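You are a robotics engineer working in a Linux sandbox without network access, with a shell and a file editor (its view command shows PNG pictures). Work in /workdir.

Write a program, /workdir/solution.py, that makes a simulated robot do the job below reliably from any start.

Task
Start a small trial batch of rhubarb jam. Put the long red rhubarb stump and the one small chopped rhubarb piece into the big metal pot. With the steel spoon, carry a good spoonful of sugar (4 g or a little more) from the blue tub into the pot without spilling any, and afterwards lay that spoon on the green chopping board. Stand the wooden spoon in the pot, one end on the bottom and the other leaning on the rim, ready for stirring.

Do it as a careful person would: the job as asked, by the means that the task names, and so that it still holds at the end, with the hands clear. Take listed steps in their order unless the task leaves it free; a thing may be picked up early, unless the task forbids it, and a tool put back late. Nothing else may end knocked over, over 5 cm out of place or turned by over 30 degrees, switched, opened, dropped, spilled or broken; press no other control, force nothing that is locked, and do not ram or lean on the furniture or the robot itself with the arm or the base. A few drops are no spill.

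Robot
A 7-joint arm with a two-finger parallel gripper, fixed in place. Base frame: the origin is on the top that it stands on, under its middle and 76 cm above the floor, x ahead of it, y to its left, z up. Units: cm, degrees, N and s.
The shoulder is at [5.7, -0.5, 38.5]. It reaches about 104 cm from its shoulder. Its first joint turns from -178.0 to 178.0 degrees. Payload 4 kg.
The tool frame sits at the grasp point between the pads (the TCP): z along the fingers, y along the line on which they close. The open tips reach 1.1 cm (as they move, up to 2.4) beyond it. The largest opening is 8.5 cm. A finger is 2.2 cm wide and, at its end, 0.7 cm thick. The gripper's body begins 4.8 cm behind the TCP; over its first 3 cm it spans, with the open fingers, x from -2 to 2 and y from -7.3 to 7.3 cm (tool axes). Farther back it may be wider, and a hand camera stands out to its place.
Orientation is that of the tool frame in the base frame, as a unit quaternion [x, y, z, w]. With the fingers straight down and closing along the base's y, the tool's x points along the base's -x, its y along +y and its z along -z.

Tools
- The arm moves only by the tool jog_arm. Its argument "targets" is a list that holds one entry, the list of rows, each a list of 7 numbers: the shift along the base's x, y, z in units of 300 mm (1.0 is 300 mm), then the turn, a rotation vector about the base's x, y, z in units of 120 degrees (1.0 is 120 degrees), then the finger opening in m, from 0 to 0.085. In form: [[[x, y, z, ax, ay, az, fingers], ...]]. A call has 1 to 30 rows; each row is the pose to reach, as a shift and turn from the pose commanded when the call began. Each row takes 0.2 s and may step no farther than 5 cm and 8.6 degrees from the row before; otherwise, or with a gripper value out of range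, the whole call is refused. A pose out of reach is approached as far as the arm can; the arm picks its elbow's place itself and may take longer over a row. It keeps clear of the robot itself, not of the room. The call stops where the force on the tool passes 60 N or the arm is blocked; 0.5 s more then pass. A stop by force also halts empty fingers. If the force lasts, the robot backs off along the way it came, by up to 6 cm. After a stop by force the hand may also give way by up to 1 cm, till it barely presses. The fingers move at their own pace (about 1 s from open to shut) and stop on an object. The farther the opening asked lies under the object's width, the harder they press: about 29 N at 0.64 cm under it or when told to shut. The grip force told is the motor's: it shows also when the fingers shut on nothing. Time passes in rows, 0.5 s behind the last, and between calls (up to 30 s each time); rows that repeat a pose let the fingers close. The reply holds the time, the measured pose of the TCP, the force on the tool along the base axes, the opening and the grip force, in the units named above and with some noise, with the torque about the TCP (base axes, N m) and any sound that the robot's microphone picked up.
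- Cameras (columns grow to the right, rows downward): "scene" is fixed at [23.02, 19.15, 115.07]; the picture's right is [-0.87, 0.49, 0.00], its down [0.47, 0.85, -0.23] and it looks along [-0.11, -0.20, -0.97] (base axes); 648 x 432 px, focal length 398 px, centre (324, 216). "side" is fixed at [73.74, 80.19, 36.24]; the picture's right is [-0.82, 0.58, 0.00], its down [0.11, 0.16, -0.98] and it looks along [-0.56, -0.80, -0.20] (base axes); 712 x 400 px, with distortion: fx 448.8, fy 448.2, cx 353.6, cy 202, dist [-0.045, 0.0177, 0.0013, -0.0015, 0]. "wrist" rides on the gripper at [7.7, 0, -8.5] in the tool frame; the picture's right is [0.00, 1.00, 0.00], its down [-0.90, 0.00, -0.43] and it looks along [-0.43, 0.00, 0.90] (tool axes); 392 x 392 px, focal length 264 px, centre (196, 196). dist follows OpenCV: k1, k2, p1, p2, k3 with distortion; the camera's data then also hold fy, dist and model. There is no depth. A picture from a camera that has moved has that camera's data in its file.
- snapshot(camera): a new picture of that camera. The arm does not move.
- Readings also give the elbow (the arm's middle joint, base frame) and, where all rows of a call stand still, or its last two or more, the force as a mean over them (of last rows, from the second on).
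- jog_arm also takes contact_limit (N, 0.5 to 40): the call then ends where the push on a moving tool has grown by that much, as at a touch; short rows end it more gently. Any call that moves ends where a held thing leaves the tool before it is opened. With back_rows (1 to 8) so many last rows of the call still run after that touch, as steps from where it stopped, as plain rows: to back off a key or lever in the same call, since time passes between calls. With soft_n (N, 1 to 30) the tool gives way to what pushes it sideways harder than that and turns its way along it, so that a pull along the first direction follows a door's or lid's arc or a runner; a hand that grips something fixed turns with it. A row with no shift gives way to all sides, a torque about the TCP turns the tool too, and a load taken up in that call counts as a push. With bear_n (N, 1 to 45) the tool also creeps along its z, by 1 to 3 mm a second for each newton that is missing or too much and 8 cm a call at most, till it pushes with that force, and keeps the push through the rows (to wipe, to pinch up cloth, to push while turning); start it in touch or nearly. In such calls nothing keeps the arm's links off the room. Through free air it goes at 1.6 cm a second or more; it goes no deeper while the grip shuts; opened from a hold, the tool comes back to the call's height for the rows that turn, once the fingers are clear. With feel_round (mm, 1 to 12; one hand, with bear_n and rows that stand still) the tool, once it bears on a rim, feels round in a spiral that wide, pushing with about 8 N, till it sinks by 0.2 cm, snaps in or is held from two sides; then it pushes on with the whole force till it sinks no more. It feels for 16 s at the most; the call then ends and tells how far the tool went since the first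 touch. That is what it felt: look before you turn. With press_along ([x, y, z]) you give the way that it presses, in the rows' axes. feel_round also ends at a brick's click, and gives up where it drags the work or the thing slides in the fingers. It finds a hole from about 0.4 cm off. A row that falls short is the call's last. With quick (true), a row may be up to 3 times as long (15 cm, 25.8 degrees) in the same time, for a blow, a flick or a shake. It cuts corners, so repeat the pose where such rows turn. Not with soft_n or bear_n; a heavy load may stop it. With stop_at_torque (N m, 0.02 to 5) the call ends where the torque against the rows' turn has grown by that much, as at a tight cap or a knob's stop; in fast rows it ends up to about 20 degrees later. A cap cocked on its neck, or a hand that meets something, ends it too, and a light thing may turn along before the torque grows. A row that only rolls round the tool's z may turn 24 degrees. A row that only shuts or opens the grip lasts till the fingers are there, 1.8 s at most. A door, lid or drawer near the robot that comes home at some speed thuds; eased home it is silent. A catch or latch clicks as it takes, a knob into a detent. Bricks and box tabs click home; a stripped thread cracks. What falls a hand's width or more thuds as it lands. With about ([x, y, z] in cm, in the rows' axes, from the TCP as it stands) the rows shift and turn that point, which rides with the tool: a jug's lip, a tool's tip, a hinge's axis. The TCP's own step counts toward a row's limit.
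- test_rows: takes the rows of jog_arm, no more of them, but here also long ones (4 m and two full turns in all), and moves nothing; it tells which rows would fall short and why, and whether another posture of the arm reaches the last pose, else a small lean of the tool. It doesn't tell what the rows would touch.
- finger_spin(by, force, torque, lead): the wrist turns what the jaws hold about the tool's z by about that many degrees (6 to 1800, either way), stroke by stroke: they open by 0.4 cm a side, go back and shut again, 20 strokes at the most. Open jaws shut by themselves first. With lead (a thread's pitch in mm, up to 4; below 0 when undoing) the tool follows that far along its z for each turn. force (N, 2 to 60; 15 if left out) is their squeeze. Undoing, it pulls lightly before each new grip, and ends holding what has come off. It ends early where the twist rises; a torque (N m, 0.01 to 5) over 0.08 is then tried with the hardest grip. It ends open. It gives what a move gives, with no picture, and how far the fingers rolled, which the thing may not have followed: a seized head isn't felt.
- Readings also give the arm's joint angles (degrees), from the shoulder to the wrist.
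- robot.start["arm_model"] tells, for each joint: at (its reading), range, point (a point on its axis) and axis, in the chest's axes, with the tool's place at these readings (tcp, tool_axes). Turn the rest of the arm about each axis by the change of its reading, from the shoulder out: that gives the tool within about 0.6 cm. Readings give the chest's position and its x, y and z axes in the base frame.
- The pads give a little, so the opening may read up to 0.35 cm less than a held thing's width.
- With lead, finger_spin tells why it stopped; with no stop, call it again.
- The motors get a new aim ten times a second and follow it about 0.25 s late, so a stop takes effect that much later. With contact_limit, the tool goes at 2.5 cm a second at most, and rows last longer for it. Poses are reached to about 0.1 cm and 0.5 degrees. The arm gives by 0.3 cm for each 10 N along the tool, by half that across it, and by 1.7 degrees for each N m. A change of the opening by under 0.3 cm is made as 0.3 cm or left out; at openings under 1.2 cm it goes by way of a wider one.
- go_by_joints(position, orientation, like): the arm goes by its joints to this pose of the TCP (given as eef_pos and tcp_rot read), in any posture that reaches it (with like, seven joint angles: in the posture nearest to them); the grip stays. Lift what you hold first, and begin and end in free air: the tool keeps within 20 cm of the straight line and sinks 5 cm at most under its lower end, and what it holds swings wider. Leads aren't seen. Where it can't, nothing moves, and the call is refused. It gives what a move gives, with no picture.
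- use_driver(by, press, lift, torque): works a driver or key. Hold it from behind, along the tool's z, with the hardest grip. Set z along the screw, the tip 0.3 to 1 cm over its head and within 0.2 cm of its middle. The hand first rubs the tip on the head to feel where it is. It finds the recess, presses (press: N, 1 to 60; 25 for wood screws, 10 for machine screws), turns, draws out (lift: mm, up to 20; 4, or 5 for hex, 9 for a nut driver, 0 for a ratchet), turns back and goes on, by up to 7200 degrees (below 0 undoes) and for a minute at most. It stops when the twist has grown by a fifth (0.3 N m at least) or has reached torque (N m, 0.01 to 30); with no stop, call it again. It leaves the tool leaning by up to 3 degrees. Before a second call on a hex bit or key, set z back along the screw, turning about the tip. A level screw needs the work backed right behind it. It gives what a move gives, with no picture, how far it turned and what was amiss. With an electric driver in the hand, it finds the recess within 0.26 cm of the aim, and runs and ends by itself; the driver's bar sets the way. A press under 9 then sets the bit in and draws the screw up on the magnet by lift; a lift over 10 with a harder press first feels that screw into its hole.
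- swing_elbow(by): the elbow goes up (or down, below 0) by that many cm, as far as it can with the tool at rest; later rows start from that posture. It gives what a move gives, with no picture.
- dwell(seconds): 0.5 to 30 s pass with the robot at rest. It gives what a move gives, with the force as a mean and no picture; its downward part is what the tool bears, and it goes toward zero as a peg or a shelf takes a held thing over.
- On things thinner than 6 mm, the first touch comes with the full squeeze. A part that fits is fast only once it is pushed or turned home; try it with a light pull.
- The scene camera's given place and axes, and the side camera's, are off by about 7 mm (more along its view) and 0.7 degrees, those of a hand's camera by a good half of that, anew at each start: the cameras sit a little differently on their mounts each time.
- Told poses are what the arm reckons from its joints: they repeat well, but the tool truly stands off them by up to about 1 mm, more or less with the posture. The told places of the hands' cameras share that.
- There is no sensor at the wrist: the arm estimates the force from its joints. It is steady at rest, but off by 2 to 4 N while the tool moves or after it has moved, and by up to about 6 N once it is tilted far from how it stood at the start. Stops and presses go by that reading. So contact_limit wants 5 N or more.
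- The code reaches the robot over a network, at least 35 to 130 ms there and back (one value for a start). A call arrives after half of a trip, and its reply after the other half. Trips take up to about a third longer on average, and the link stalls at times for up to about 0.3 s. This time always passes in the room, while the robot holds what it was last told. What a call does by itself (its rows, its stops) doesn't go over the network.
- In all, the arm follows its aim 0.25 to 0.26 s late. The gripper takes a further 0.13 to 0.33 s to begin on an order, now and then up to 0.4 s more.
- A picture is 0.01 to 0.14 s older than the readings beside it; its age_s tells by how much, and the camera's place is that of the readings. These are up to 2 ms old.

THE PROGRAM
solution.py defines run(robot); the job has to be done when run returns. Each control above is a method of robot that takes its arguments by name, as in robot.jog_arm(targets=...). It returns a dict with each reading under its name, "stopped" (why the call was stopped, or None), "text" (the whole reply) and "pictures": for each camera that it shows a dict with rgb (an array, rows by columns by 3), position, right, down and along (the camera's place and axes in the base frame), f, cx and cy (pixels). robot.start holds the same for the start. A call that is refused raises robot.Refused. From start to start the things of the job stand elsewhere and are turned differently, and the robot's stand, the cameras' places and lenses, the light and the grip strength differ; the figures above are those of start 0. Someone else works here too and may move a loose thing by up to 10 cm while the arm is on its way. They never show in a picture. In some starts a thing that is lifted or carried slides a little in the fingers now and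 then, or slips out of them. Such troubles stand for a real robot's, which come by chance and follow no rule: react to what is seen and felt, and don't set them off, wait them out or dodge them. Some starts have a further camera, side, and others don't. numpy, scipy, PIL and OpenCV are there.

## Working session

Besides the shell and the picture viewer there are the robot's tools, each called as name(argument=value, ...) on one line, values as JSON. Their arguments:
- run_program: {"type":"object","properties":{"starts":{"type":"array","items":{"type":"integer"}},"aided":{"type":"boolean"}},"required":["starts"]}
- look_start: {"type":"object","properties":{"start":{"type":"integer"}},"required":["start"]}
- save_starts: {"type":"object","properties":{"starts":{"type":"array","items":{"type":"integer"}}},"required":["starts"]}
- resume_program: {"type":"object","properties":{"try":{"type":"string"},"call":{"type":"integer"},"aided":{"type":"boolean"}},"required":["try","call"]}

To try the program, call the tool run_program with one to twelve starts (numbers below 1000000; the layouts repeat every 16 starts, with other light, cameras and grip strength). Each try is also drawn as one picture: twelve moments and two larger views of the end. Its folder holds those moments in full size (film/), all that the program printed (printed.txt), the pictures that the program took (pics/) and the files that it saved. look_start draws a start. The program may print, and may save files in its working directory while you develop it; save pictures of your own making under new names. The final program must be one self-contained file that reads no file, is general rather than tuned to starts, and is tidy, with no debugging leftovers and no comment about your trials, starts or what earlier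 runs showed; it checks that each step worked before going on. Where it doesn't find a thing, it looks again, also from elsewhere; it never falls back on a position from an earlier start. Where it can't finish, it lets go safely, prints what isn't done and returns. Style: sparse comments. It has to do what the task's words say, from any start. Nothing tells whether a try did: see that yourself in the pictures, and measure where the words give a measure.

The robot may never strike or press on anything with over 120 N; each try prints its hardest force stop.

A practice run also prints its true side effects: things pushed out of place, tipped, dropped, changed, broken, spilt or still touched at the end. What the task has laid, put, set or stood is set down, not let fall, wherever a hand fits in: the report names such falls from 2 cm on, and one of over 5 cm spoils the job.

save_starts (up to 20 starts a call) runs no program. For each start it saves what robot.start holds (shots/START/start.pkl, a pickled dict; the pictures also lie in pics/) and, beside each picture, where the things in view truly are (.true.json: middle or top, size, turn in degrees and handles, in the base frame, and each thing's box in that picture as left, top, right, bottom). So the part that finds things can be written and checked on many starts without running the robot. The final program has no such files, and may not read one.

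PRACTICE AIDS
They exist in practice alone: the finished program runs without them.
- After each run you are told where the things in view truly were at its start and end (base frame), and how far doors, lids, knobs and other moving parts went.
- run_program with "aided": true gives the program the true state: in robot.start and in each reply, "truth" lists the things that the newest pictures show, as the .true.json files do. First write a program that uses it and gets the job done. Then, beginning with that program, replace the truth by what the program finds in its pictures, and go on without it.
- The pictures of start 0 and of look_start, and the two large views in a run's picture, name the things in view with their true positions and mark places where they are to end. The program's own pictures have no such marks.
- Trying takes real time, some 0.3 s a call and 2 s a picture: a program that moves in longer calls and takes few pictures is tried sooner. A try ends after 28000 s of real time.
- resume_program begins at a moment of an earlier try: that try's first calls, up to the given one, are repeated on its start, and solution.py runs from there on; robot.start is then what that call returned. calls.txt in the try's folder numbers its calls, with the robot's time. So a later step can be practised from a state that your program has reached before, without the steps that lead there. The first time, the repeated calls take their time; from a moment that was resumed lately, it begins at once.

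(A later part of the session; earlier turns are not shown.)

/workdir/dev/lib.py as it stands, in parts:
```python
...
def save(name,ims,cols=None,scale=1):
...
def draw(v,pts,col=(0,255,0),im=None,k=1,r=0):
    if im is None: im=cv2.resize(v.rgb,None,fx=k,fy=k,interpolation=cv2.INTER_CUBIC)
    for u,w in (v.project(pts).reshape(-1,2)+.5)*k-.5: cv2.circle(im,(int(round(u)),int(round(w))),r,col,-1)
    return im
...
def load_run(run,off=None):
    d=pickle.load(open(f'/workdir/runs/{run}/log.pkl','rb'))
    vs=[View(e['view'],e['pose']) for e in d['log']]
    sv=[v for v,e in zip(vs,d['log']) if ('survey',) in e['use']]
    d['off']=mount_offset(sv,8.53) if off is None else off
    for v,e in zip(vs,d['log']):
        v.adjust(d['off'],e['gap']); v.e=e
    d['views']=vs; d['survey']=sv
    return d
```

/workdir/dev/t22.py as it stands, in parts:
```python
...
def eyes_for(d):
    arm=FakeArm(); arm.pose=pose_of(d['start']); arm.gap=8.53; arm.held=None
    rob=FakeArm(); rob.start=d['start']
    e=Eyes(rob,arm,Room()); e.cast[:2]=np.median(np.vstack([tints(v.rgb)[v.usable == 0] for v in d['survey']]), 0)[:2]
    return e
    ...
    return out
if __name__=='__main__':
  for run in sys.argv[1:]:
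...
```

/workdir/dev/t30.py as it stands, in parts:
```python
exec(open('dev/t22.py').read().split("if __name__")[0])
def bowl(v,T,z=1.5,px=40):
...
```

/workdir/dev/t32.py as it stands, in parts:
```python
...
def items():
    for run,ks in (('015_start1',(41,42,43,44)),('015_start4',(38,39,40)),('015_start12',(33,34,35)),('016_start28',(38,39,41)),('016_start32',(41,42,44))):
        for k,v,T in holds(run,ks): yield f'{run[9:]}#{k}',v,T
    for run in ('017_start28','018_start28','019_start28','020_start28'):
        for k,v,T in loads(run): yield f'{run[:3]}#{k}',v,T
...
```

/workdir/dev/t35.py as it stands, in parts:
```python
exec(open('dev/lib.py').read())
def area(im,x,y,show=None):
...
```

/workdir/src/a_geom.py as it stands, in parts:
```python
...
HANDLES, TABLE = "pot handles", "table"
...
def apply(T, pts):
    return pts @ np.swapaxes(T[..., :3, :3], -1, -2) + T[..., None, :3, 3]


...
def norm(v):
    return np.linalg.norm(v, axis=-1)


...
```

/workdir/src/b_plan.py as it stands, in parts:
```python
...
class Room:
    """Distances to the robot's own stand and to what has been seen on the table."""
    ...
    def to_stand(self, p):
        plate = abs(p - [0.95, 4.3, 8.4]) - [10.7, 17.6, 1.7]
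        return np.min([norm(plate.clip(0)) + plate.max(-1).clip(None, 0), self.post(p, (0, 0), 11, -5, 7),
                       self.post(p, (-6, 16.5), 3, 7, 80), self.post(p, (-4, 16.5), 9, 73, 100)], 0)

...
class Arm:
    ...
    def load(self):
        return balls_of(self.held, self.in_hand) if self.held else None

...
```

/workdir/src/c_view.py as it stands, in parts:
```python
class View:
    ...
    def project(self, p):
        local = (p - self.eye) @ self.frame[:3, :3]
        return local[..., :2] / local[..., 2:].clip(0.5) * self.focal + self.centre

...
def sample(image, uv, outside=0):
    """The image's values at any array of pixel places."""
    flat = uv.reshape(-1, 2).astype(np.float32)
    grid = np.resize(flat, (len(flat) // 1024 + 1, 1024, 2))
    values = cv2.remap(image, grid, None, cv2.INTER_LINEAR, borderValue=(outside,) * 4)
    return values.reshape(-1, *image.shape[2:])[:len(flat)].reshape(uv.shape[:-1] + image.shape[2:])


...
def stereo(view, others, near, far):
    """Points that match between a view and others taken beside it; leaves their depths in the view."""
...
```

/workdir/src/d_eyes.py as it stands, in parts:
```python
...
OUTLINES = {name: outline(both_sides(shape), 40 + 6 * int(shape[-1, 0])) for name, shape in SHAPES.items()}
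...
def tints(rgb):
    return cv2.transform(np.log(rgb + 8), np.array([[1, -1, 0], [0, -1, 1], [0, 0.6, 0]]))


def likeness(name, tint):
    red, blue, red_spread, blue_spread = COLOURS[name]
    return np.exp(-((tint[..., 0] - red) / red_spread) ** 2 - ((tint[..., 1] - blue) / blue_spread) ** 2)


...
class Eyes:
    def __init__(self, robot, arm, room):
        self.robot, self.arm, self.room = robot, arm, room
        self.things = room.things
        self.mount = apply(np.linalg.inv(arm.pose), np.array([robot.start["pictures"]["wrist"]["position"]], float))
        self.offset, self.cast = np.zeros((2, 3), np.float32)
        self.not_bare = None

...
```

```bash
cd /workdir && head -16 runs/021_start54/printed.txt; sed -n 49,75p runs/021_start54/calls.txt; echo; sed -n 18,60p runs/021_start53/printed.txt; ls runs/021_start54 runs/021_start54/film; grep -l slipped runs/*/printed.txt
```

```text
  offset [ 0.55  0.24 -0.22] cast [ 0.02 -0.09  0.  ]
    0 pot             0.62 dx -0.21 dy -0.07 dz  0.00 yaw   -1.0 
    0 sugar tub       0.52 dx -0.09 dy  0.39 
    0 chopping board  0.59 dx  0.40 dy -0.26 dz  0.00 yaw    0.4 
    0 wooden spoon    0.53 dx -0.14 dy -0.34 dz  0.00 yaw    0.8 
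    0 steel spoon     0.52 dx  0.37 dy -0.20 dz  0.00 yaw   -1.4 
done: look over the table
   21 rhubarb stump   0.66 dx -0.00 dy  0.31 dz  0.00 yaw    0.0 [11.2  12.66]
   22 rhubarb piece   0.69 dx  0.17 dy  0.18 dz  0.00 yaw    0.0 [  3.74 146.35]
   23 rhubarb stump   0.72 dx  0.08 dy  0.09 dz  0.00 yaw    0.0 [0.24 0.  ]
   24 rhubarb stump   0.68 dx -0.15 dy  0.12 dz  0.00 yaw   -0.0 [0.23 0.06]
   25 pot             0.59 dx -0.00 dy  0.01 dz  0.00 yaw   -1.0 [0.23 0.  ]
setback: the rhubarb stump slipped out of the fingers
   26 rhubarb stump   0.56 dx -0.26 dy -0.95 dz  1.30 yaw  178.8 [ 24.38 169.64]
done: put the rhubarb stump into the pot
   27 rhubarb piece   0.73 dx -0.35 dy -0.08 dz  0.00 yaw    0.0 [0.58 0.02]
49 82.2 s go_by_joints
50 87.5 s go_by_joints
51 87.6 s snapshot
52 88.7 s go_by_joints
53 88.9 s snapshot
54 93.3 s go_by_joints
55 93.4 s snapshot
56 95.4 s jog_arm
57 95.5 s snapshot
58 96.6 s jog_arm
59 99.2 s jog_arm
60 101.2 s jog_arm
61 104.0 s jog_arm
62 106.3 s go_by_joints
63 108.3 s go_by_joints
64 108.4 s snapshot
65 109.6 s jog_arm
66 112.2 s jog_arm
67 114.5 s go_by_joints
68 116.8 s go_by_joints
69 116.8 s snapshot
70 121.9 s go_by_joints
71 126.7 s go_by_joints
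72 131.4 s go_by_joints
73 131.5 s snapshot
74 133.4 s jog_arm
75 133.5 s snapshot

   30 rhubarb piece   0.82 dx -0.04 dy  0.04 dz  0.00 yaw    0.6 [0.15 0.  ]
done: put the rhubarb piece into the pot
   31 sugar tub       0.84 dx -0.11 dy  0.02 [0.12 0.  ]
  level 10.226335700791346
   34 steel spoon     0.67 dx  0.09 dy  0.02 dz  0.00 yaw    0.6 [0.1 0.2]
   35 steel spoon     0.61 dx  0.08 dy  0.12 dz  0.00 yaw   -0.5 [0.1 1.1]
   36 hold gap 0.67 change [0. 0. 0.] -0.0 true centre [(array([-0.07, -0.06,  0.87]), 2)]
setback: the steel spoon slipped out of the fingers
   37 steel spoon     0.75 dx  0.12 dy  0.00 dz  0.50 yaw    2.0 [19.78 10.1 ]
   38 steel spoon     0.61 dx  0.11 dy  0.10 dz  0.50 yaw    0.9 [0.1 1.1]
   39 steel spoon     0.59 dx  0.15 dy  0.11 dz  0.50 yaw    0.8 [0.04 0.19]
   40 hold gap 0.67 change [ 0. -0.  0.] -0.0 true centre [(array([-0.15, -0.11,  0.83]), 12)]
   41 steel spoon     0.66 dx -0.11 dy -0.03 dz  0.50 yaw    1.9 [0.3  0.02]
   42 steel spoon     0.64 dx -0.06 dy  0.03 dz  0.50 yaw    2.1 [0.08 0.23]
   43 hold gap 0.91 change [ 0.41  0.   -0.47] 11.1 true centre [(array([-0.64, -0.12,  1.25]), 14)]
   44 sugar tub       0.52 dx -0.11 dy  0.02 [0. 0.]
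   45 hold gap 0.89 change [-0.  0.  0.] 0.0 true centre [(array([-0.59, -0.1 ,  1.22]), 20)]
   46 hold gap 0.89 change [-0.  0.  0.] 0.0 true centre [(array([-0.65, -0.2 ,  1.2 ]), 23)]
about 0.1 g of sugar on the spoon
   47 hold gap 0.89 change [-0.  0.  0.] 0.0 true centre [(array([-0.59, -0.22,  1.22]), 24)]
about 0.1 g of sugar on the spoon
   48 hold gap 0.29 change [-1.36  0.   -0.  ] 0.2 true centre [(array([ 0.64, -0.47,  1.35]), 86)]
about 3.7 g of sugar on the spoon
   49 hold gap 0.29 change [0. 0. 0.] -0.0 true centre [(array([ 0.65, -0.43,  1.38]), 86)]
about 2.8 g of sugar on the spoon
   50 pot             0.60 dx -0.13 dy  0.04 dz  0.00 yaw    1.0 [0.17 0.  ]
   51 hold gap 0.29 change [0. 0. 0.] -0.0 true centre [(array([ 0.6 , -0.36,  1.4 ]), 86)]
setback: there is not enough sugar in the pot yet
   52 sugar tub       0.52 dx -0.03 dy  0.00 [0.08 0.  ]
   53 hold gap 0.29 change [0. 0. 0.] -0.0 true centre [(array([ 0.63, -0.44,  1.41]), 86)]
   54 hold gap 0.29 change [0. 0. 0.] -0.0 true centre [(array([ 0.53, -0.48,  1.36]), 86)]
about 0.4 g of sugar on the spoon
   55 hold gap 0.29 change [ 0.99  0.   -0.45] 10.7 true centre [(array([-0.72, -0.46,  1.77]), 86)]
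about 2.3 g of sugar on the spoon
   56 pot             0.55 dx -0.12 dy  0.08 dz  0.00 yaw    1.0 [0.04 0.  ]
   57 hold gap 0.29 change [0. 0. 0.] -0.0 true centre [(array([-0.69, -0.41,  1.81]), 85)]
setback: there is not enough sugar in the pot yet
   58 pot             0.56 dx -0.17 dy  0.08 dz  0.00 yaw    1.0 [0.05 0.  ]
   59 hold gap 0.29 change [0. 0. 0.] -0.0 true centre [(array([-0.73, -0.49,  1.84]), 85)]
setback: there is not enough sugar in the pot yet
   60 pot             0.55 dx -0.14 dy  0.05 dz  0.00 yaw    1.0 [0.04 0.  ]
   61 hold gap 0.29 change [0. 0. 0.] -0.0 true centre [(array([-0.76, -0.47,  2.01]), 86)]
setback: there is not enough sugar in the pot yet
runs/021_start54:
calls.txt
film
film.png
log.pkl
pics
printed.txt
solution.py

runs/021_start54/film:
00_0s.png
01_18s.png
02_36s.png
03_82s.png
04_99s.png
05_122s.png
06_147s.png
07_185s.png
08_224s.png
09_262s.png
10_313s.png
11_358s.png
runs/014_start12/printed.txt
runs/021_start53/printed.txt
runs/021_start54/printed.txt
```

View /workdir/runs/021_start54/film.png

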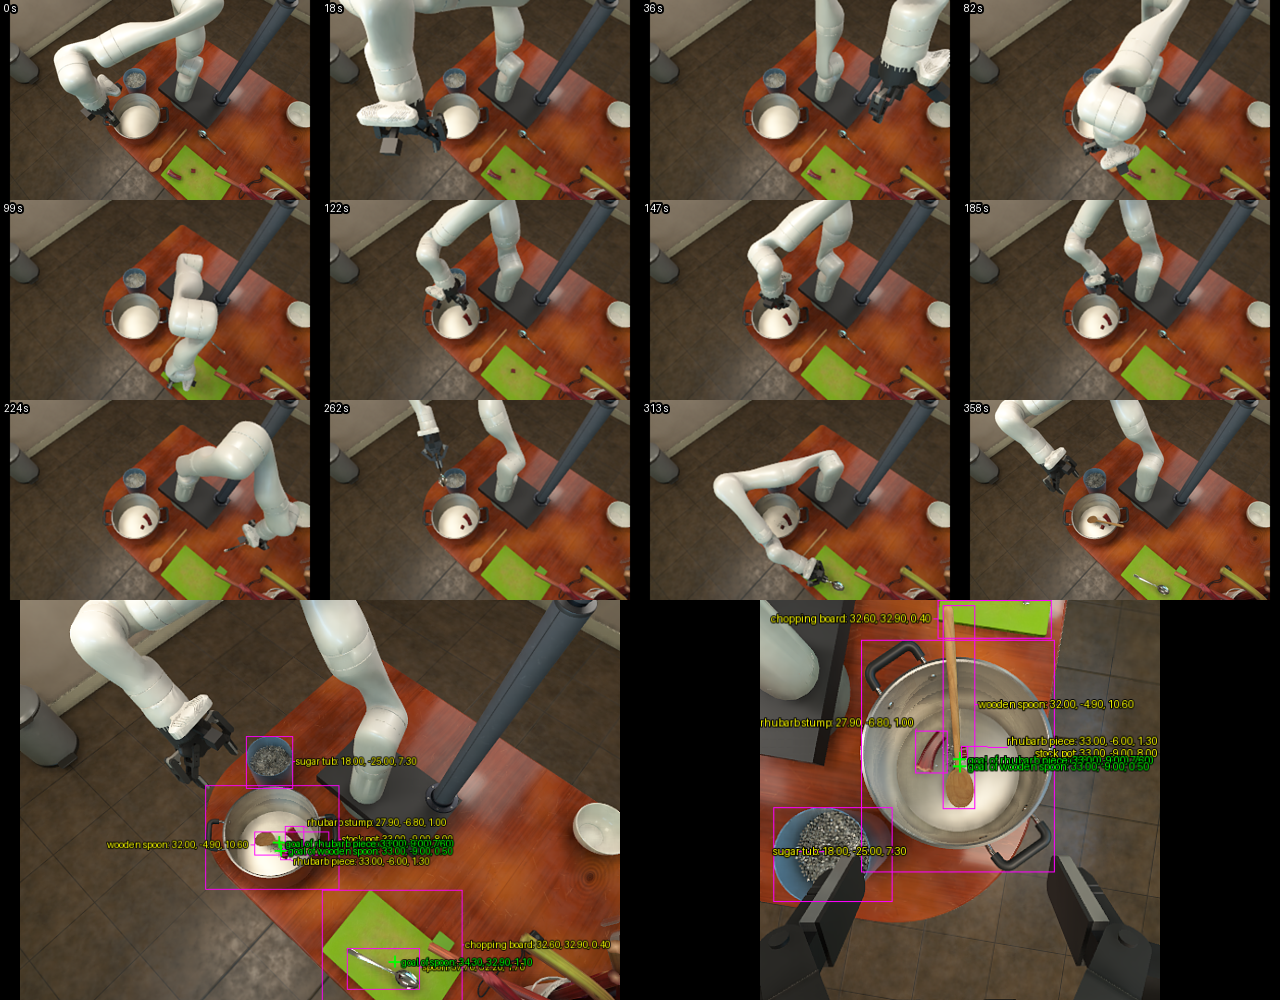

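```bash
cd /workdir && cat > dev/pick.py <<'EOF'
# pick.py cols scale run:k,k ...
exec(open('dev/lib.py').read())
ims=[]
for a in sys.argv[3:]:
    run,ks=a.split(':'); d=pickle.load(open(f'runs/{run}/log.pkl','rb'))
    for k in map(int,ks.split(',')):
        e=d['log'][k]; im=np.ascontiguousarray(e['view']['rgb']).copy(); cv2.putText(im,f"{run[9:]}#{k} gap {e['gap']}",(2,14),0,.5,(255,255,0)); ims.append(im)
save('pick',ims,int(sys.argv[1]),float(sys.argv[2]))
EOF
python dev/pick.py 4 0.85 021_start54:24,25,26 021_start55:25 021_start53:36,37,40,41,43,45,46,48; python - <<'EOF'
import pickle
for r in (49,50,51,53,54,55):
    d=pickle.load(open(f'/workdir/runs/021_start{r}/log.pkl','rb'))
    for k,e in enumerate(d['log']):
        if e['held'] and ('rhub' in e['held'] or 'wood' in e['held']):
            import numpy as np
            t=[t for t in e['truth'] if t['name']==e['held']]
            print(r,k,e['held'],e['gap'],[((np.linalg.inv(e['pose']@e['in_hand'])@[*x['centre'],1])[:3].round(2),x['tilt']) for x in t])
EOF
```

```text
49 25 rhubarb stump 2.87 [(array([ 0.01, -0.16,  0.91]), 1)]
49 29 rhubarb piece 1.84 [(array([-0.27, -0.06,  0.73]), 0)]
49 50 wooden spoon 1.16 [(array([-0.18, -0.04,  0.79]), 4)]
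50 25 rhubarb stump 2.92 [(array([ 0.  , -0.15,  0.93]), 1)]
50 29 rhubarb piece 1.84 [(array([-0.22,  0.1 ,  0.86]), 0)]
50 50 wooden spoon 1.16 [(array([-0.21, -0.04,  0.84]), 1)]
51 25 rhubarb stump 2.84 [(array([0.24, 0.01, 0.82]), 3)]
51 29 rhubarb piece 1.84 [(array([-0.17, -0.06,  0.64]), 0)]
51 50 wooden spoon 1.2 [(array([ 0.21, -0.05,  0.86]), 0)]
53 25 rhubarb stump 2.88 [(array([ 0.16, -0.15,  0.88]), 1)]
53 29 rhubarb piece 1.85 [(array([-0.21,  0.05,  0.81]), 0)]
54 25 rhubarb stump 2.8 [(array([-0.01, -0.13,  0.75]), 2)]
54 29 rhubarb piece 1.78 [(array([-0.26, -0.05,  0.39]), 13)]
54 50 wooden spoon 1.15 [(array([-0.06, -0.05,  0.81]), 2)]
55 25 rhubarb stump 2.9 [(array([-0.06, -0.17,  0.91]), 1)]
55 29 rhubarb piece 1.85 [(array([-0.17,  0.05,  0.76]), 0)]
55 50 wooden spoon 1.19 [(array([-0.11, -0.07,  0.84]), 0)]
```

View /workdir/pics/pick.png

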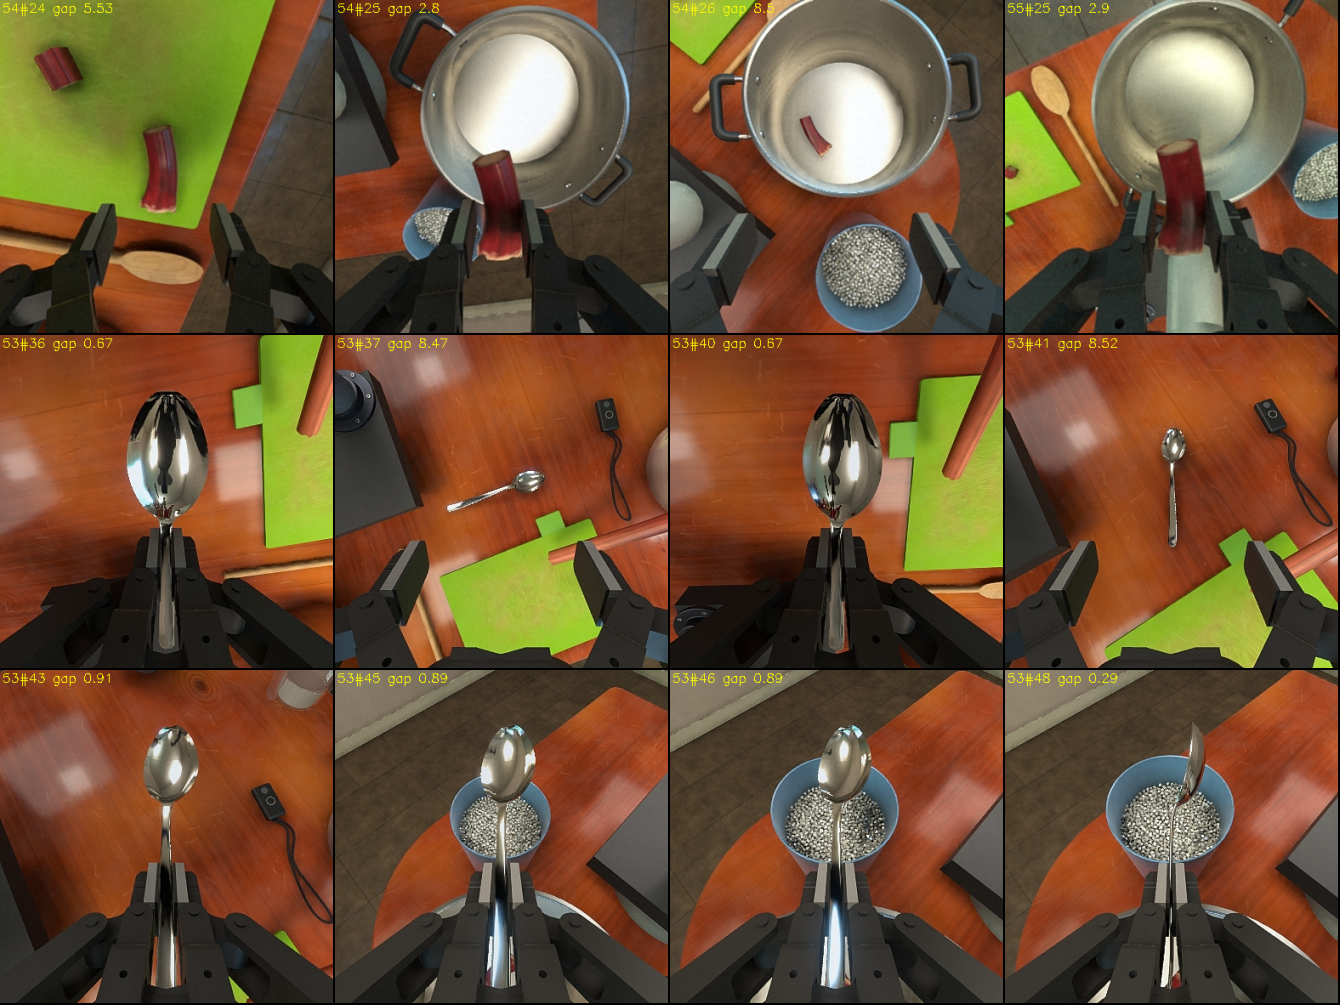

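```bash
cd /workdir && python - <<'EOF'
import pickle,numpy as np
d=pickle.load(open(f'/workdir/runs/021_start53/log.pkl','rb'))
for k in (34,35,36,37,38,39,40,41,42,43,45,46,48):
    e=d['log'][k]
    print(k,[{a:b for a,b in t.items() if a not in ('name','box')} for t in e['truth'] if t['name']=='spoon'], e['pose'][:3,3].round(1))
EOF
awk '/snapshot/{n++; printf "%s #%d\n",$0,n-1; next}{print}' runs/021_start53/calls.txt | sed -n 92,135p | tr '\n' ';'; python dev/pick.py 3 1.1 021_start53:35,39,42
```

```text
34 [{'centre': [10.9, 34.5, 0.9], 'size': [18.9, 3.9, 1.8], 'yaw': 80.0, 'tilt': 0, 'foot_top_z': [0.0, 1.8], 'handles': [[10.5, 31.9, 0.8]]}] [11.  35.4 21. ]
35 [{'centre': [10.9, 34.5, 0.9], 'size': [18.9, 3.9, 1.8], 'yaw': 80.0, 'tilt': 0, 'foot_top_z': [0.0, 1.8], 'handles': [[10.5, 31.9, 0.8]]}] [11.1 35.6  7.5]
36 [{'centre': [10.8, 34.4, 20.4], 'size': [18.9, 3.9, 1.8], 'yaw': 79.0, 'tilt': 2, 'foot_top_z': [19.4, 21.4], 'handles': [[10.3, 31.8, 20.4]]}] [11.  35.5 22. ]
37 [{'centre': [13.4, 32.7, 0.9], 'size': [18.9, 3.9, 1.8], 'yaw': 87.0, 'tilt': 14, 'foot_top_z': [-0.5, 2.3], 'handles': [[13.3, 30.1, 0.9]]}] [19.5 31.9 30. ]
38 [{'centre': [13.4, 32.7, 0.9], 'size': [18.9, 3.9, 1.8], 'yaw': 87.0, 'tilt': 14, 'foot_top_z': [-0.5, 2.3], 'handles': [[13.3, 30.1, 0.9]]}] [13.5 33.8 21. ]
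39 [{'centre': [13.4, 32.7, 0.9], 'size': [18.9, 3.9, 1.8], 'yaw': 87.0, 'tilt': 14, 'foot_top_z': [-0.5, 2.3], 'handles': [[13.3, 30.1, 0.9]]}] [13.3 33.8  7.5]
40 [{'centre': [13.4, 36.7, 20.3], 'size': [18.9, 3.9, 1.8], 'yaw': 86.0, 'tilt': 12, 'foot_top_z': [19.0, 21.7], 'handles': [[13.2, 34.1, 20.3]]}] [13.3 37.9 22. ]
41 [{'centre': [9.4, 36.9, 0.9], 'size': [18.9, 3.9, 1.8], 'yaw': 148.0, 'tilt': 14, 'foot_top_z': [-0.5, 2.3], 'handles': [[11.7, 35.5, 0.9]]}] [19.4 30.8 21.2]
42 [{'centre': [9.4, 36.9, 0.9], 'size': [18.9, 3.9, 1.8], 'yaw': 148.0, 'tilt': 14, 'foot_top_z': [-0.5, 2.3], 'handles': [[11.7, 35.5, 0.9]]}] [14.6 33.9  6.5]
43 [{'centre': [9.5, 36.9, 20.4], 'size': [18.9, 3.9, 1.8], 'yaw': 148.0, 'tilt': 14, 'foot_top_z': [19.0, 21.8], 'handles': [[11.7, 35.5, 20.4]]}] [11.8 35.4 22.2]
45 [{'centre': [24.9, -17.8, 25.1], 'size': [18.9, 3.9, 1.8], 'yaw': -138.0, 'tilt': 20, 'foot_top_z': [21.9, 28.3], 'handles': [[26.8, -16.0, 24.6]]}] [ 27.2 -15.7  26.3]
46 [{'centre': [23.1, -19.5, 19.6], 'size': [18.9, 3.9, 1.8], 'yaw': -139.0, 'tilt': 23, 'foot_top_z': [16.3, 22.9], 'handles': [[25.0, -17.8, 19.1]]}] [ 25.4 -17.5  20.8]
48 [{'centre': [23.0, -19.2, 19.7], 'size': [18.9, 3.9, 1.8], 'yaw': -145.0, 'tilt': 86, 'foot_top_z': [15.6, 23.8], 'handles': [[25.1, -17.7, 19.1]]}] [ 25.4 -17.4  20.8]
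92 161.2 s jog_arm;93 161.2 s snapshot #32;94 162.2 s jog_arm;95 162.2 s snapshot #33;96 168.1 s go_by_joints;97 170.7 s go_by_joints;98 173.3 s go_by_joints;99 173.4 s snapshot #34;100 175.5 s jog_arm;101 175.5 s snapshot #35;102 177.0 s jog_arm;103 179.5 s jog_arm;104 181.4 s jog_arm;105 184.6 s jog_arm;106 184.6 s snapshot #36;107 187.3 s go_by_joints;108 189.7 s jog_arm;109 193.9 s go_by_joints;110 198.4 s go_by_joints;111 198.4 s snapshot #37;112 205.9 s go_by_joints;113 209.8 s go_by_joints;114 209.9 s snapshot #38;115 212.0 s jog_arm;116 212.1 s snapshot #39;117 213.6 s jog_arm;118 216.3 s jog_arm;119 218.2 s jog_arm;120 221.5 s jog_arm;121 221.5 s snapshot #40;122 225.6 s go_by_joints;123 227.6 s jog_arm;124 230.1 s jog_arm;125 231.8 s jog_arm;126 234.1 s jog_arm;127 236.3 s jog_arm;128 239.0 s go_by_joints;129 242.7 s go_by_joints;130 242.8 s snapshot #41;131 244.9 s jog_arm;132 244.9 s snapshot #42;133 246.4 s jog_arm;134 249.2 s jog_arm;135 251.1 s jog_arm;
```

View /workdir/pics/pick.png

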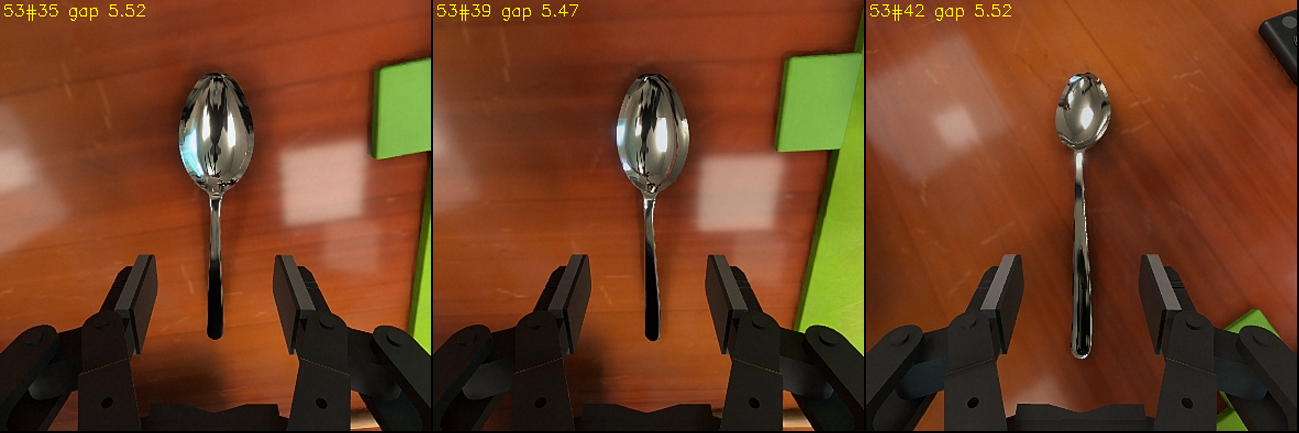

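```bash
cd /workdir && cat > dev/t37.py <<'EOF'
exec(open('dev/lib.py').read())
ims=[]
for run in sys.argv[1:]:
    d=pickle.load(open(f'runs/{run}/log.pkl','rb')); th=d['log'][-1]['things']; C=d['clutter']
    S=3.4; im=np.zeros((int(190*S),int(190*S),3),np.uint8)
    def px(p): return int((95-p[1])*S),int((95-p[0])*S)
    for p in d['not_bare']: cv2.circle(im,px(p),1,(50,50,50),-1)
    for p in C[np.argsort(C[:,2])]:
        col=cv2.applyColorMap(np.uint8([[min(255,p[2]*5)]]),cv2.COLORMAP_JET)[0,0,::-1]; cv2.circle(im,px(p),2,tuple(map(int,col)),-1)
    for n,T in th.items():
        for p in apply(T,OUTLINES[n][0]): cv2.circle(im,px(p),1,(255,255,255),-1)
    cv2.rectangle(im,px((-9.8,-13.3)),px((11.7,21.9)),(255,0,255)); cv2.putText(im,run,(2,14),0,.5,(255,255,0))
    ims.append(im)
save('maps',ims,2)
EOF
python dev/t37.py 021_start48 021_start52 021_start49 021_start55
```

```text
(no output)
```

View /workdir/pics/maps.png

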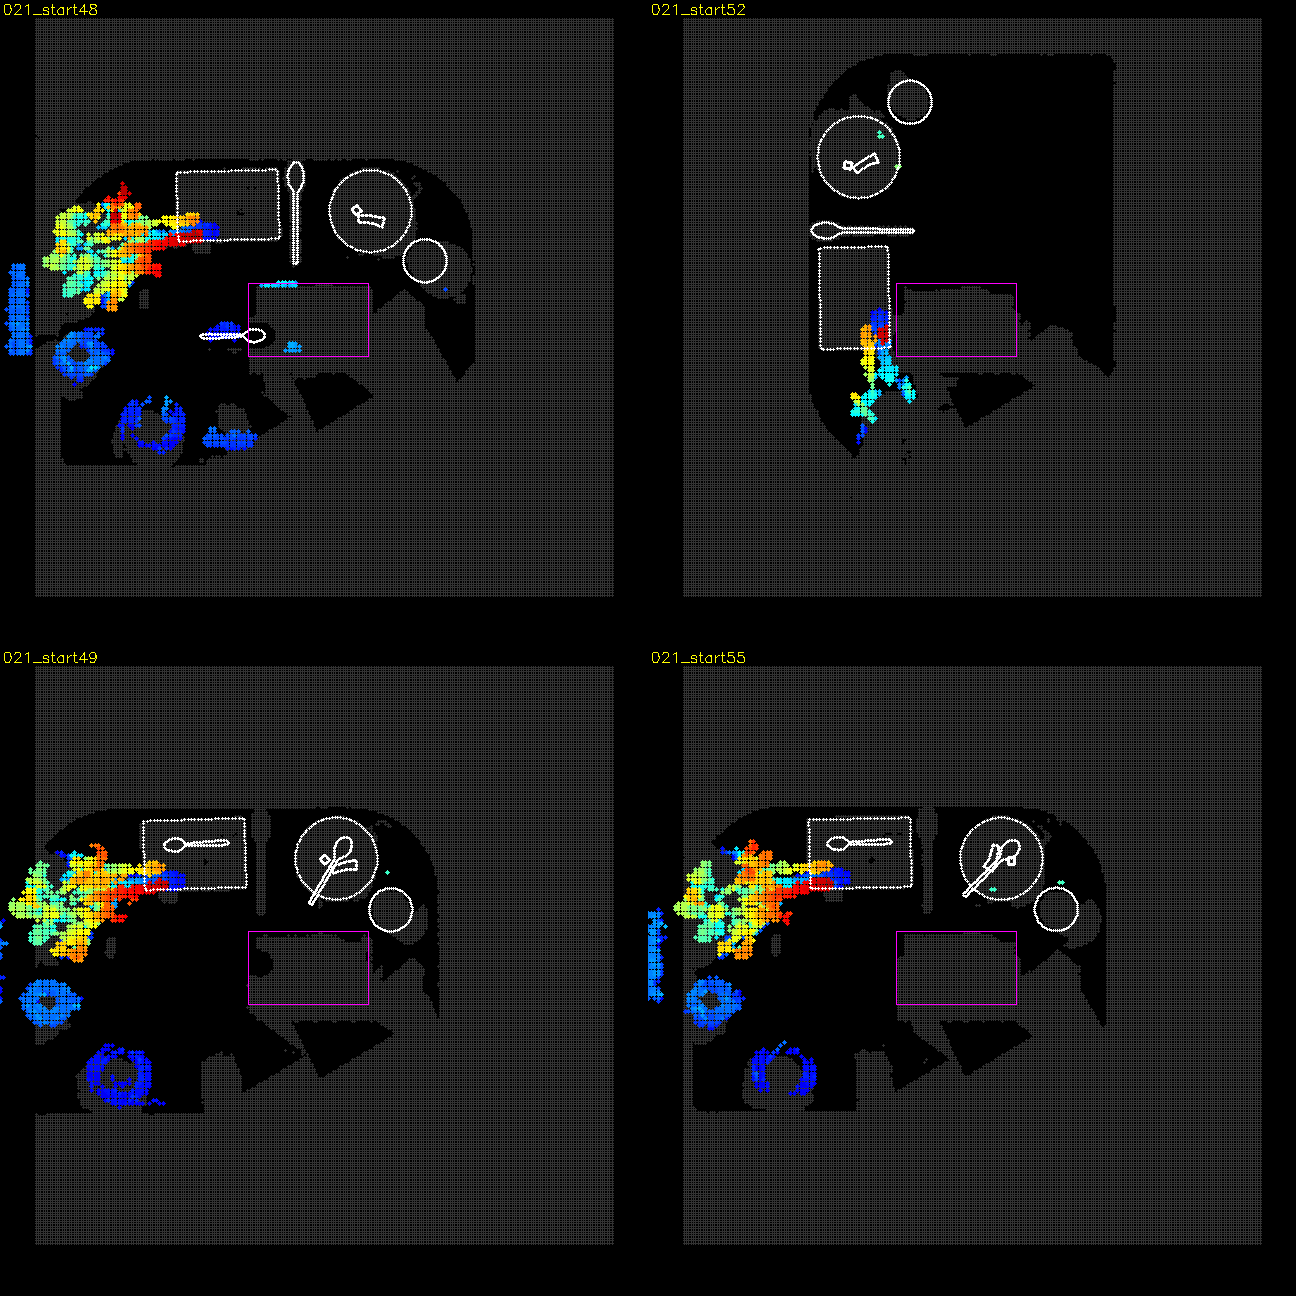

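```bash
cd /workdir && cat > dev/t38.py <<'EOF'
exec(open('dev/lib.py').read())
ims=[]
for run,test in (('021_start48',lambda p:(norm(p[:,:2]-(-3,28))<9)&(p[:,2]>5.5)),('021_start52',lambda p:(norm(p[:,:2]-(49,33))<16)&(p[:,2]>20))):
    d=load_run(run); sv=d['survey']; room=Room()
    for g in range(0,len(sv),3):
        a,b,c=sv[g:g+3]; p=stereo(b,[a,c],13,300); p=p[(room.to_stand(p)>3)]
        m=test(p); print(run,g,m.sum(),p[m].mean(0) if m.any() else '')
        if m.sum()>25: ims+= [b.rgb,draw(b,p[m],(0,255,255))]
save('pick',ims,4,0.85)
EOF
python dev/t38.py
```

```text
021_start48 0 0 
021_start48 3 0 
021_start48 6 0 
021_start48 9 0 
021_start48 12 569 [-2.29 29.82  6.9 ]
021_start48 15 0 
021_start48 18 0 
021_start52 0 0 
021_start52 3 178 [49.34 28.29 22.39]
021_start52 6 50 [38.36 39.34 22.02]
021_start52 9 35 [33.92 36.15 20.74]
021_start52 12 20 [35.38 32.71 21.16]
021_start52 15 148 [46.09 28.55 22.2 ]
021_start52 18 8 [54.86 20.13 20.64]
```

View /workdir/pics/pick.png

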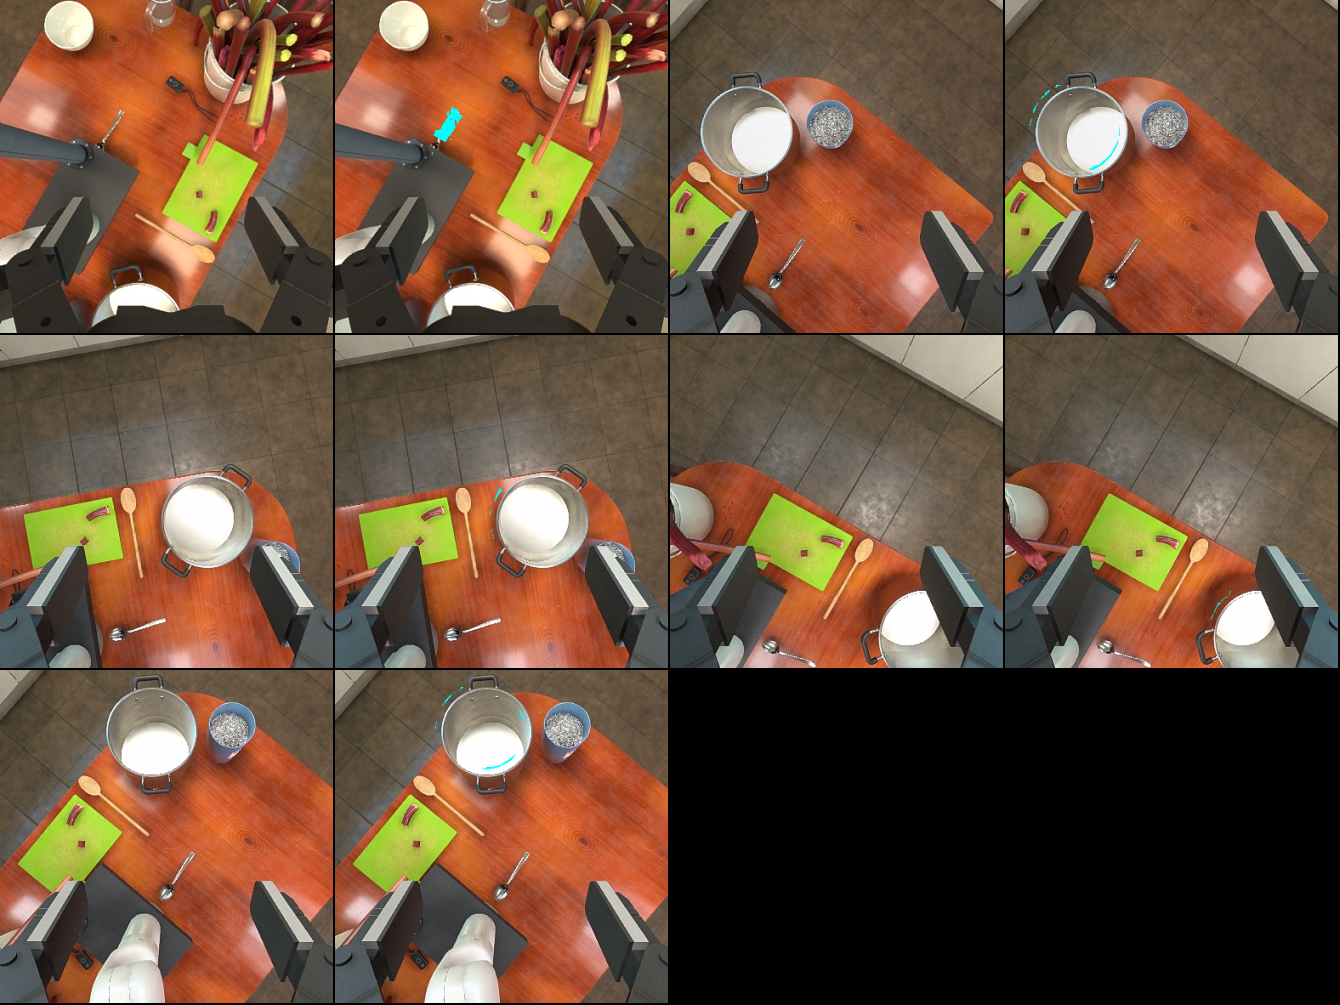

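```bash
cd /workdir && cat > dev/t39.py <<'EOF'
exec(open('dev/t22.py').read().rsplit('if __name__',1)[0])
for run in sys.argv[1:]:
    d=load_run(run); sv=d['survey']; e=eyes_for(d); out=[]
    for g in range(0,len(sv),3):
        a,b,c=sv[g:g+3]; p=stereo(b,[a,c],13,300)
        like=sample(likeness(TABLE,tints(b.rgb)-e.cast),b.project(p)); z=p[(like>.6)&(abs(p[:,2])<15),2]
        out.append(f'{np.median(z):5.1f}±{np.subtract(*np.percentile(z,[84,16]))/2:.1f}')
    print(run,out,[round(float(x['view'].get('age_s',-1)),2) for x in d['log'][:21]])
EOF
(python dev/t39.py 021_start48 021_start49 021_start50 021_start51 >/tmp/a.txt & python dev/t39.py 021_start52 021_start53 021_start54 021_start55 > /tmp/b.txt; wait); cat /tmp/a.txt /tmp/b.txt
```

```text
021_start48 [' -0.6±7.9', ' -1.0±1.0', ' -2.5±1.0', ' -2.2±0.9', '  1.6±3.1', ' -2.5±1.4', ' -0.3±3.2'] [0.11, 0.09, 0.1, 0.1, 0.11, 0.12, 0.1, 0.11, 0.12, 0.11, 0.09, 0.1, 0.12, 0.1, 0.11, 0.12, 0.11, 0.12, 0.11, 0.09, 0.1]
021_start49 [' -0.1±7.4', ' -0.0±1.4', ' -0.0±1.3', ' -0.1±1.3', '  0.6±1.7', '  0.2±1.6', '  1.1±6.6'] [0.04, 0.02, 0.05, 0.04, 0.04, 0.03, 0.04, 0.03, 0.03, 0.05, 0.03, 0.05, 0.05, 0.05, 0.05, 0.04, 0.06, 0.05, 0.05, 0.06, 0.04]
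021_start50 ['  0.3±7.1', '  0.2±1.0', ' -0.9±0.8', ' -0.5±1.1', '  0.1±1.1', ' -0.7±1.2', '  0.2±4.0'] [0.02, 0.04, 0.04, 0.02, 0.04, 0.03, 0.05, 0.02, 0.04, 0.04, 0.03, 0.05, 0.02, 0.02, 0.04, 0.02, 0.02, 0.04, 0.04, 0.04, 0.03]
021_start51 [' -0.1±7.1', '  0.6±1.0', '  0.6±1.2', '  0.1±1.0', '  0.3±1.1', '  0.8±1.1', '  0.1±3.7'] [0.04, 0.01, 0.05, 0.04, 0.02, 0.04, 0.04, 0.04, 0.04, 0.04, 0.03, 0.03, 0.04, 0.01, 0.04, 0.04, 0.01, 0.02, 0.04, 0.02, 0.04]
021_start52 ['  0.2±0.6', '  0.1±0.6', ' -0.1±0.8', '  0.2±1.0', ' -0.4±1.1', ' -0.0±0.6', '  0.0±0.6'] [0.05, 0.05, 0.04, 0.04, 0.04, 0.05, 0.03, 0.05, 0.03, 0.04, 0.03, 0.04, 0.02, 0.04, 0.04, 0.05, 0.02, 0.04, 0.03, 0.04, 0.03]
021_start53 ['  0.1±5.2', '  0.0±0.8', ' -0.1±0.8', ' -0.1±0.8', ' -0.3±1.1', '  0.2±0.9', '  0.1±3.8'] [0.04, 0.04, 0.05, 0.04, 0.03, 0.05, 0.04, 0.04, 0.04, 0.02, 0.02, 0.02, 0.03, 0.05, 0.05, 0.04, 0.04, 0.04, 0.03, 0.03, 0.03]
021_start54 ['  0.5±7.5', ' -0.2±1.3', '  0.7±1.3', '  0.4±3.0', ' -0.1±2.7', '  0.5±1.6', '  1.1±4.1'] [0.02, 0.02, 0.03, 0.03, 0.01, 0.04, 0.03, 0.02, 0.02, 0.03, 0.03, 0.04, 0.02, 0.02, 0.03, 0.03, 0.02, 0.04, 0.03, 0.03, 0.03]
021_start55 ['  0.7±7.9', '  0.4±1.4', '  0.1±1.5', ' -0.2±3.9', '  1.0±3.2', '  0.5±2.4', '  0.9±6.5'] [0.04, 0.02, 0.01, 0.02, 0.04, 0.04, 0.03, 0.02, 0.03, 0.03, 0.04, 0.04, 0.04, 0.03, 0.02, 0.04, 0.02, 0.04, 0.04, 0.03, 0.03]
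```

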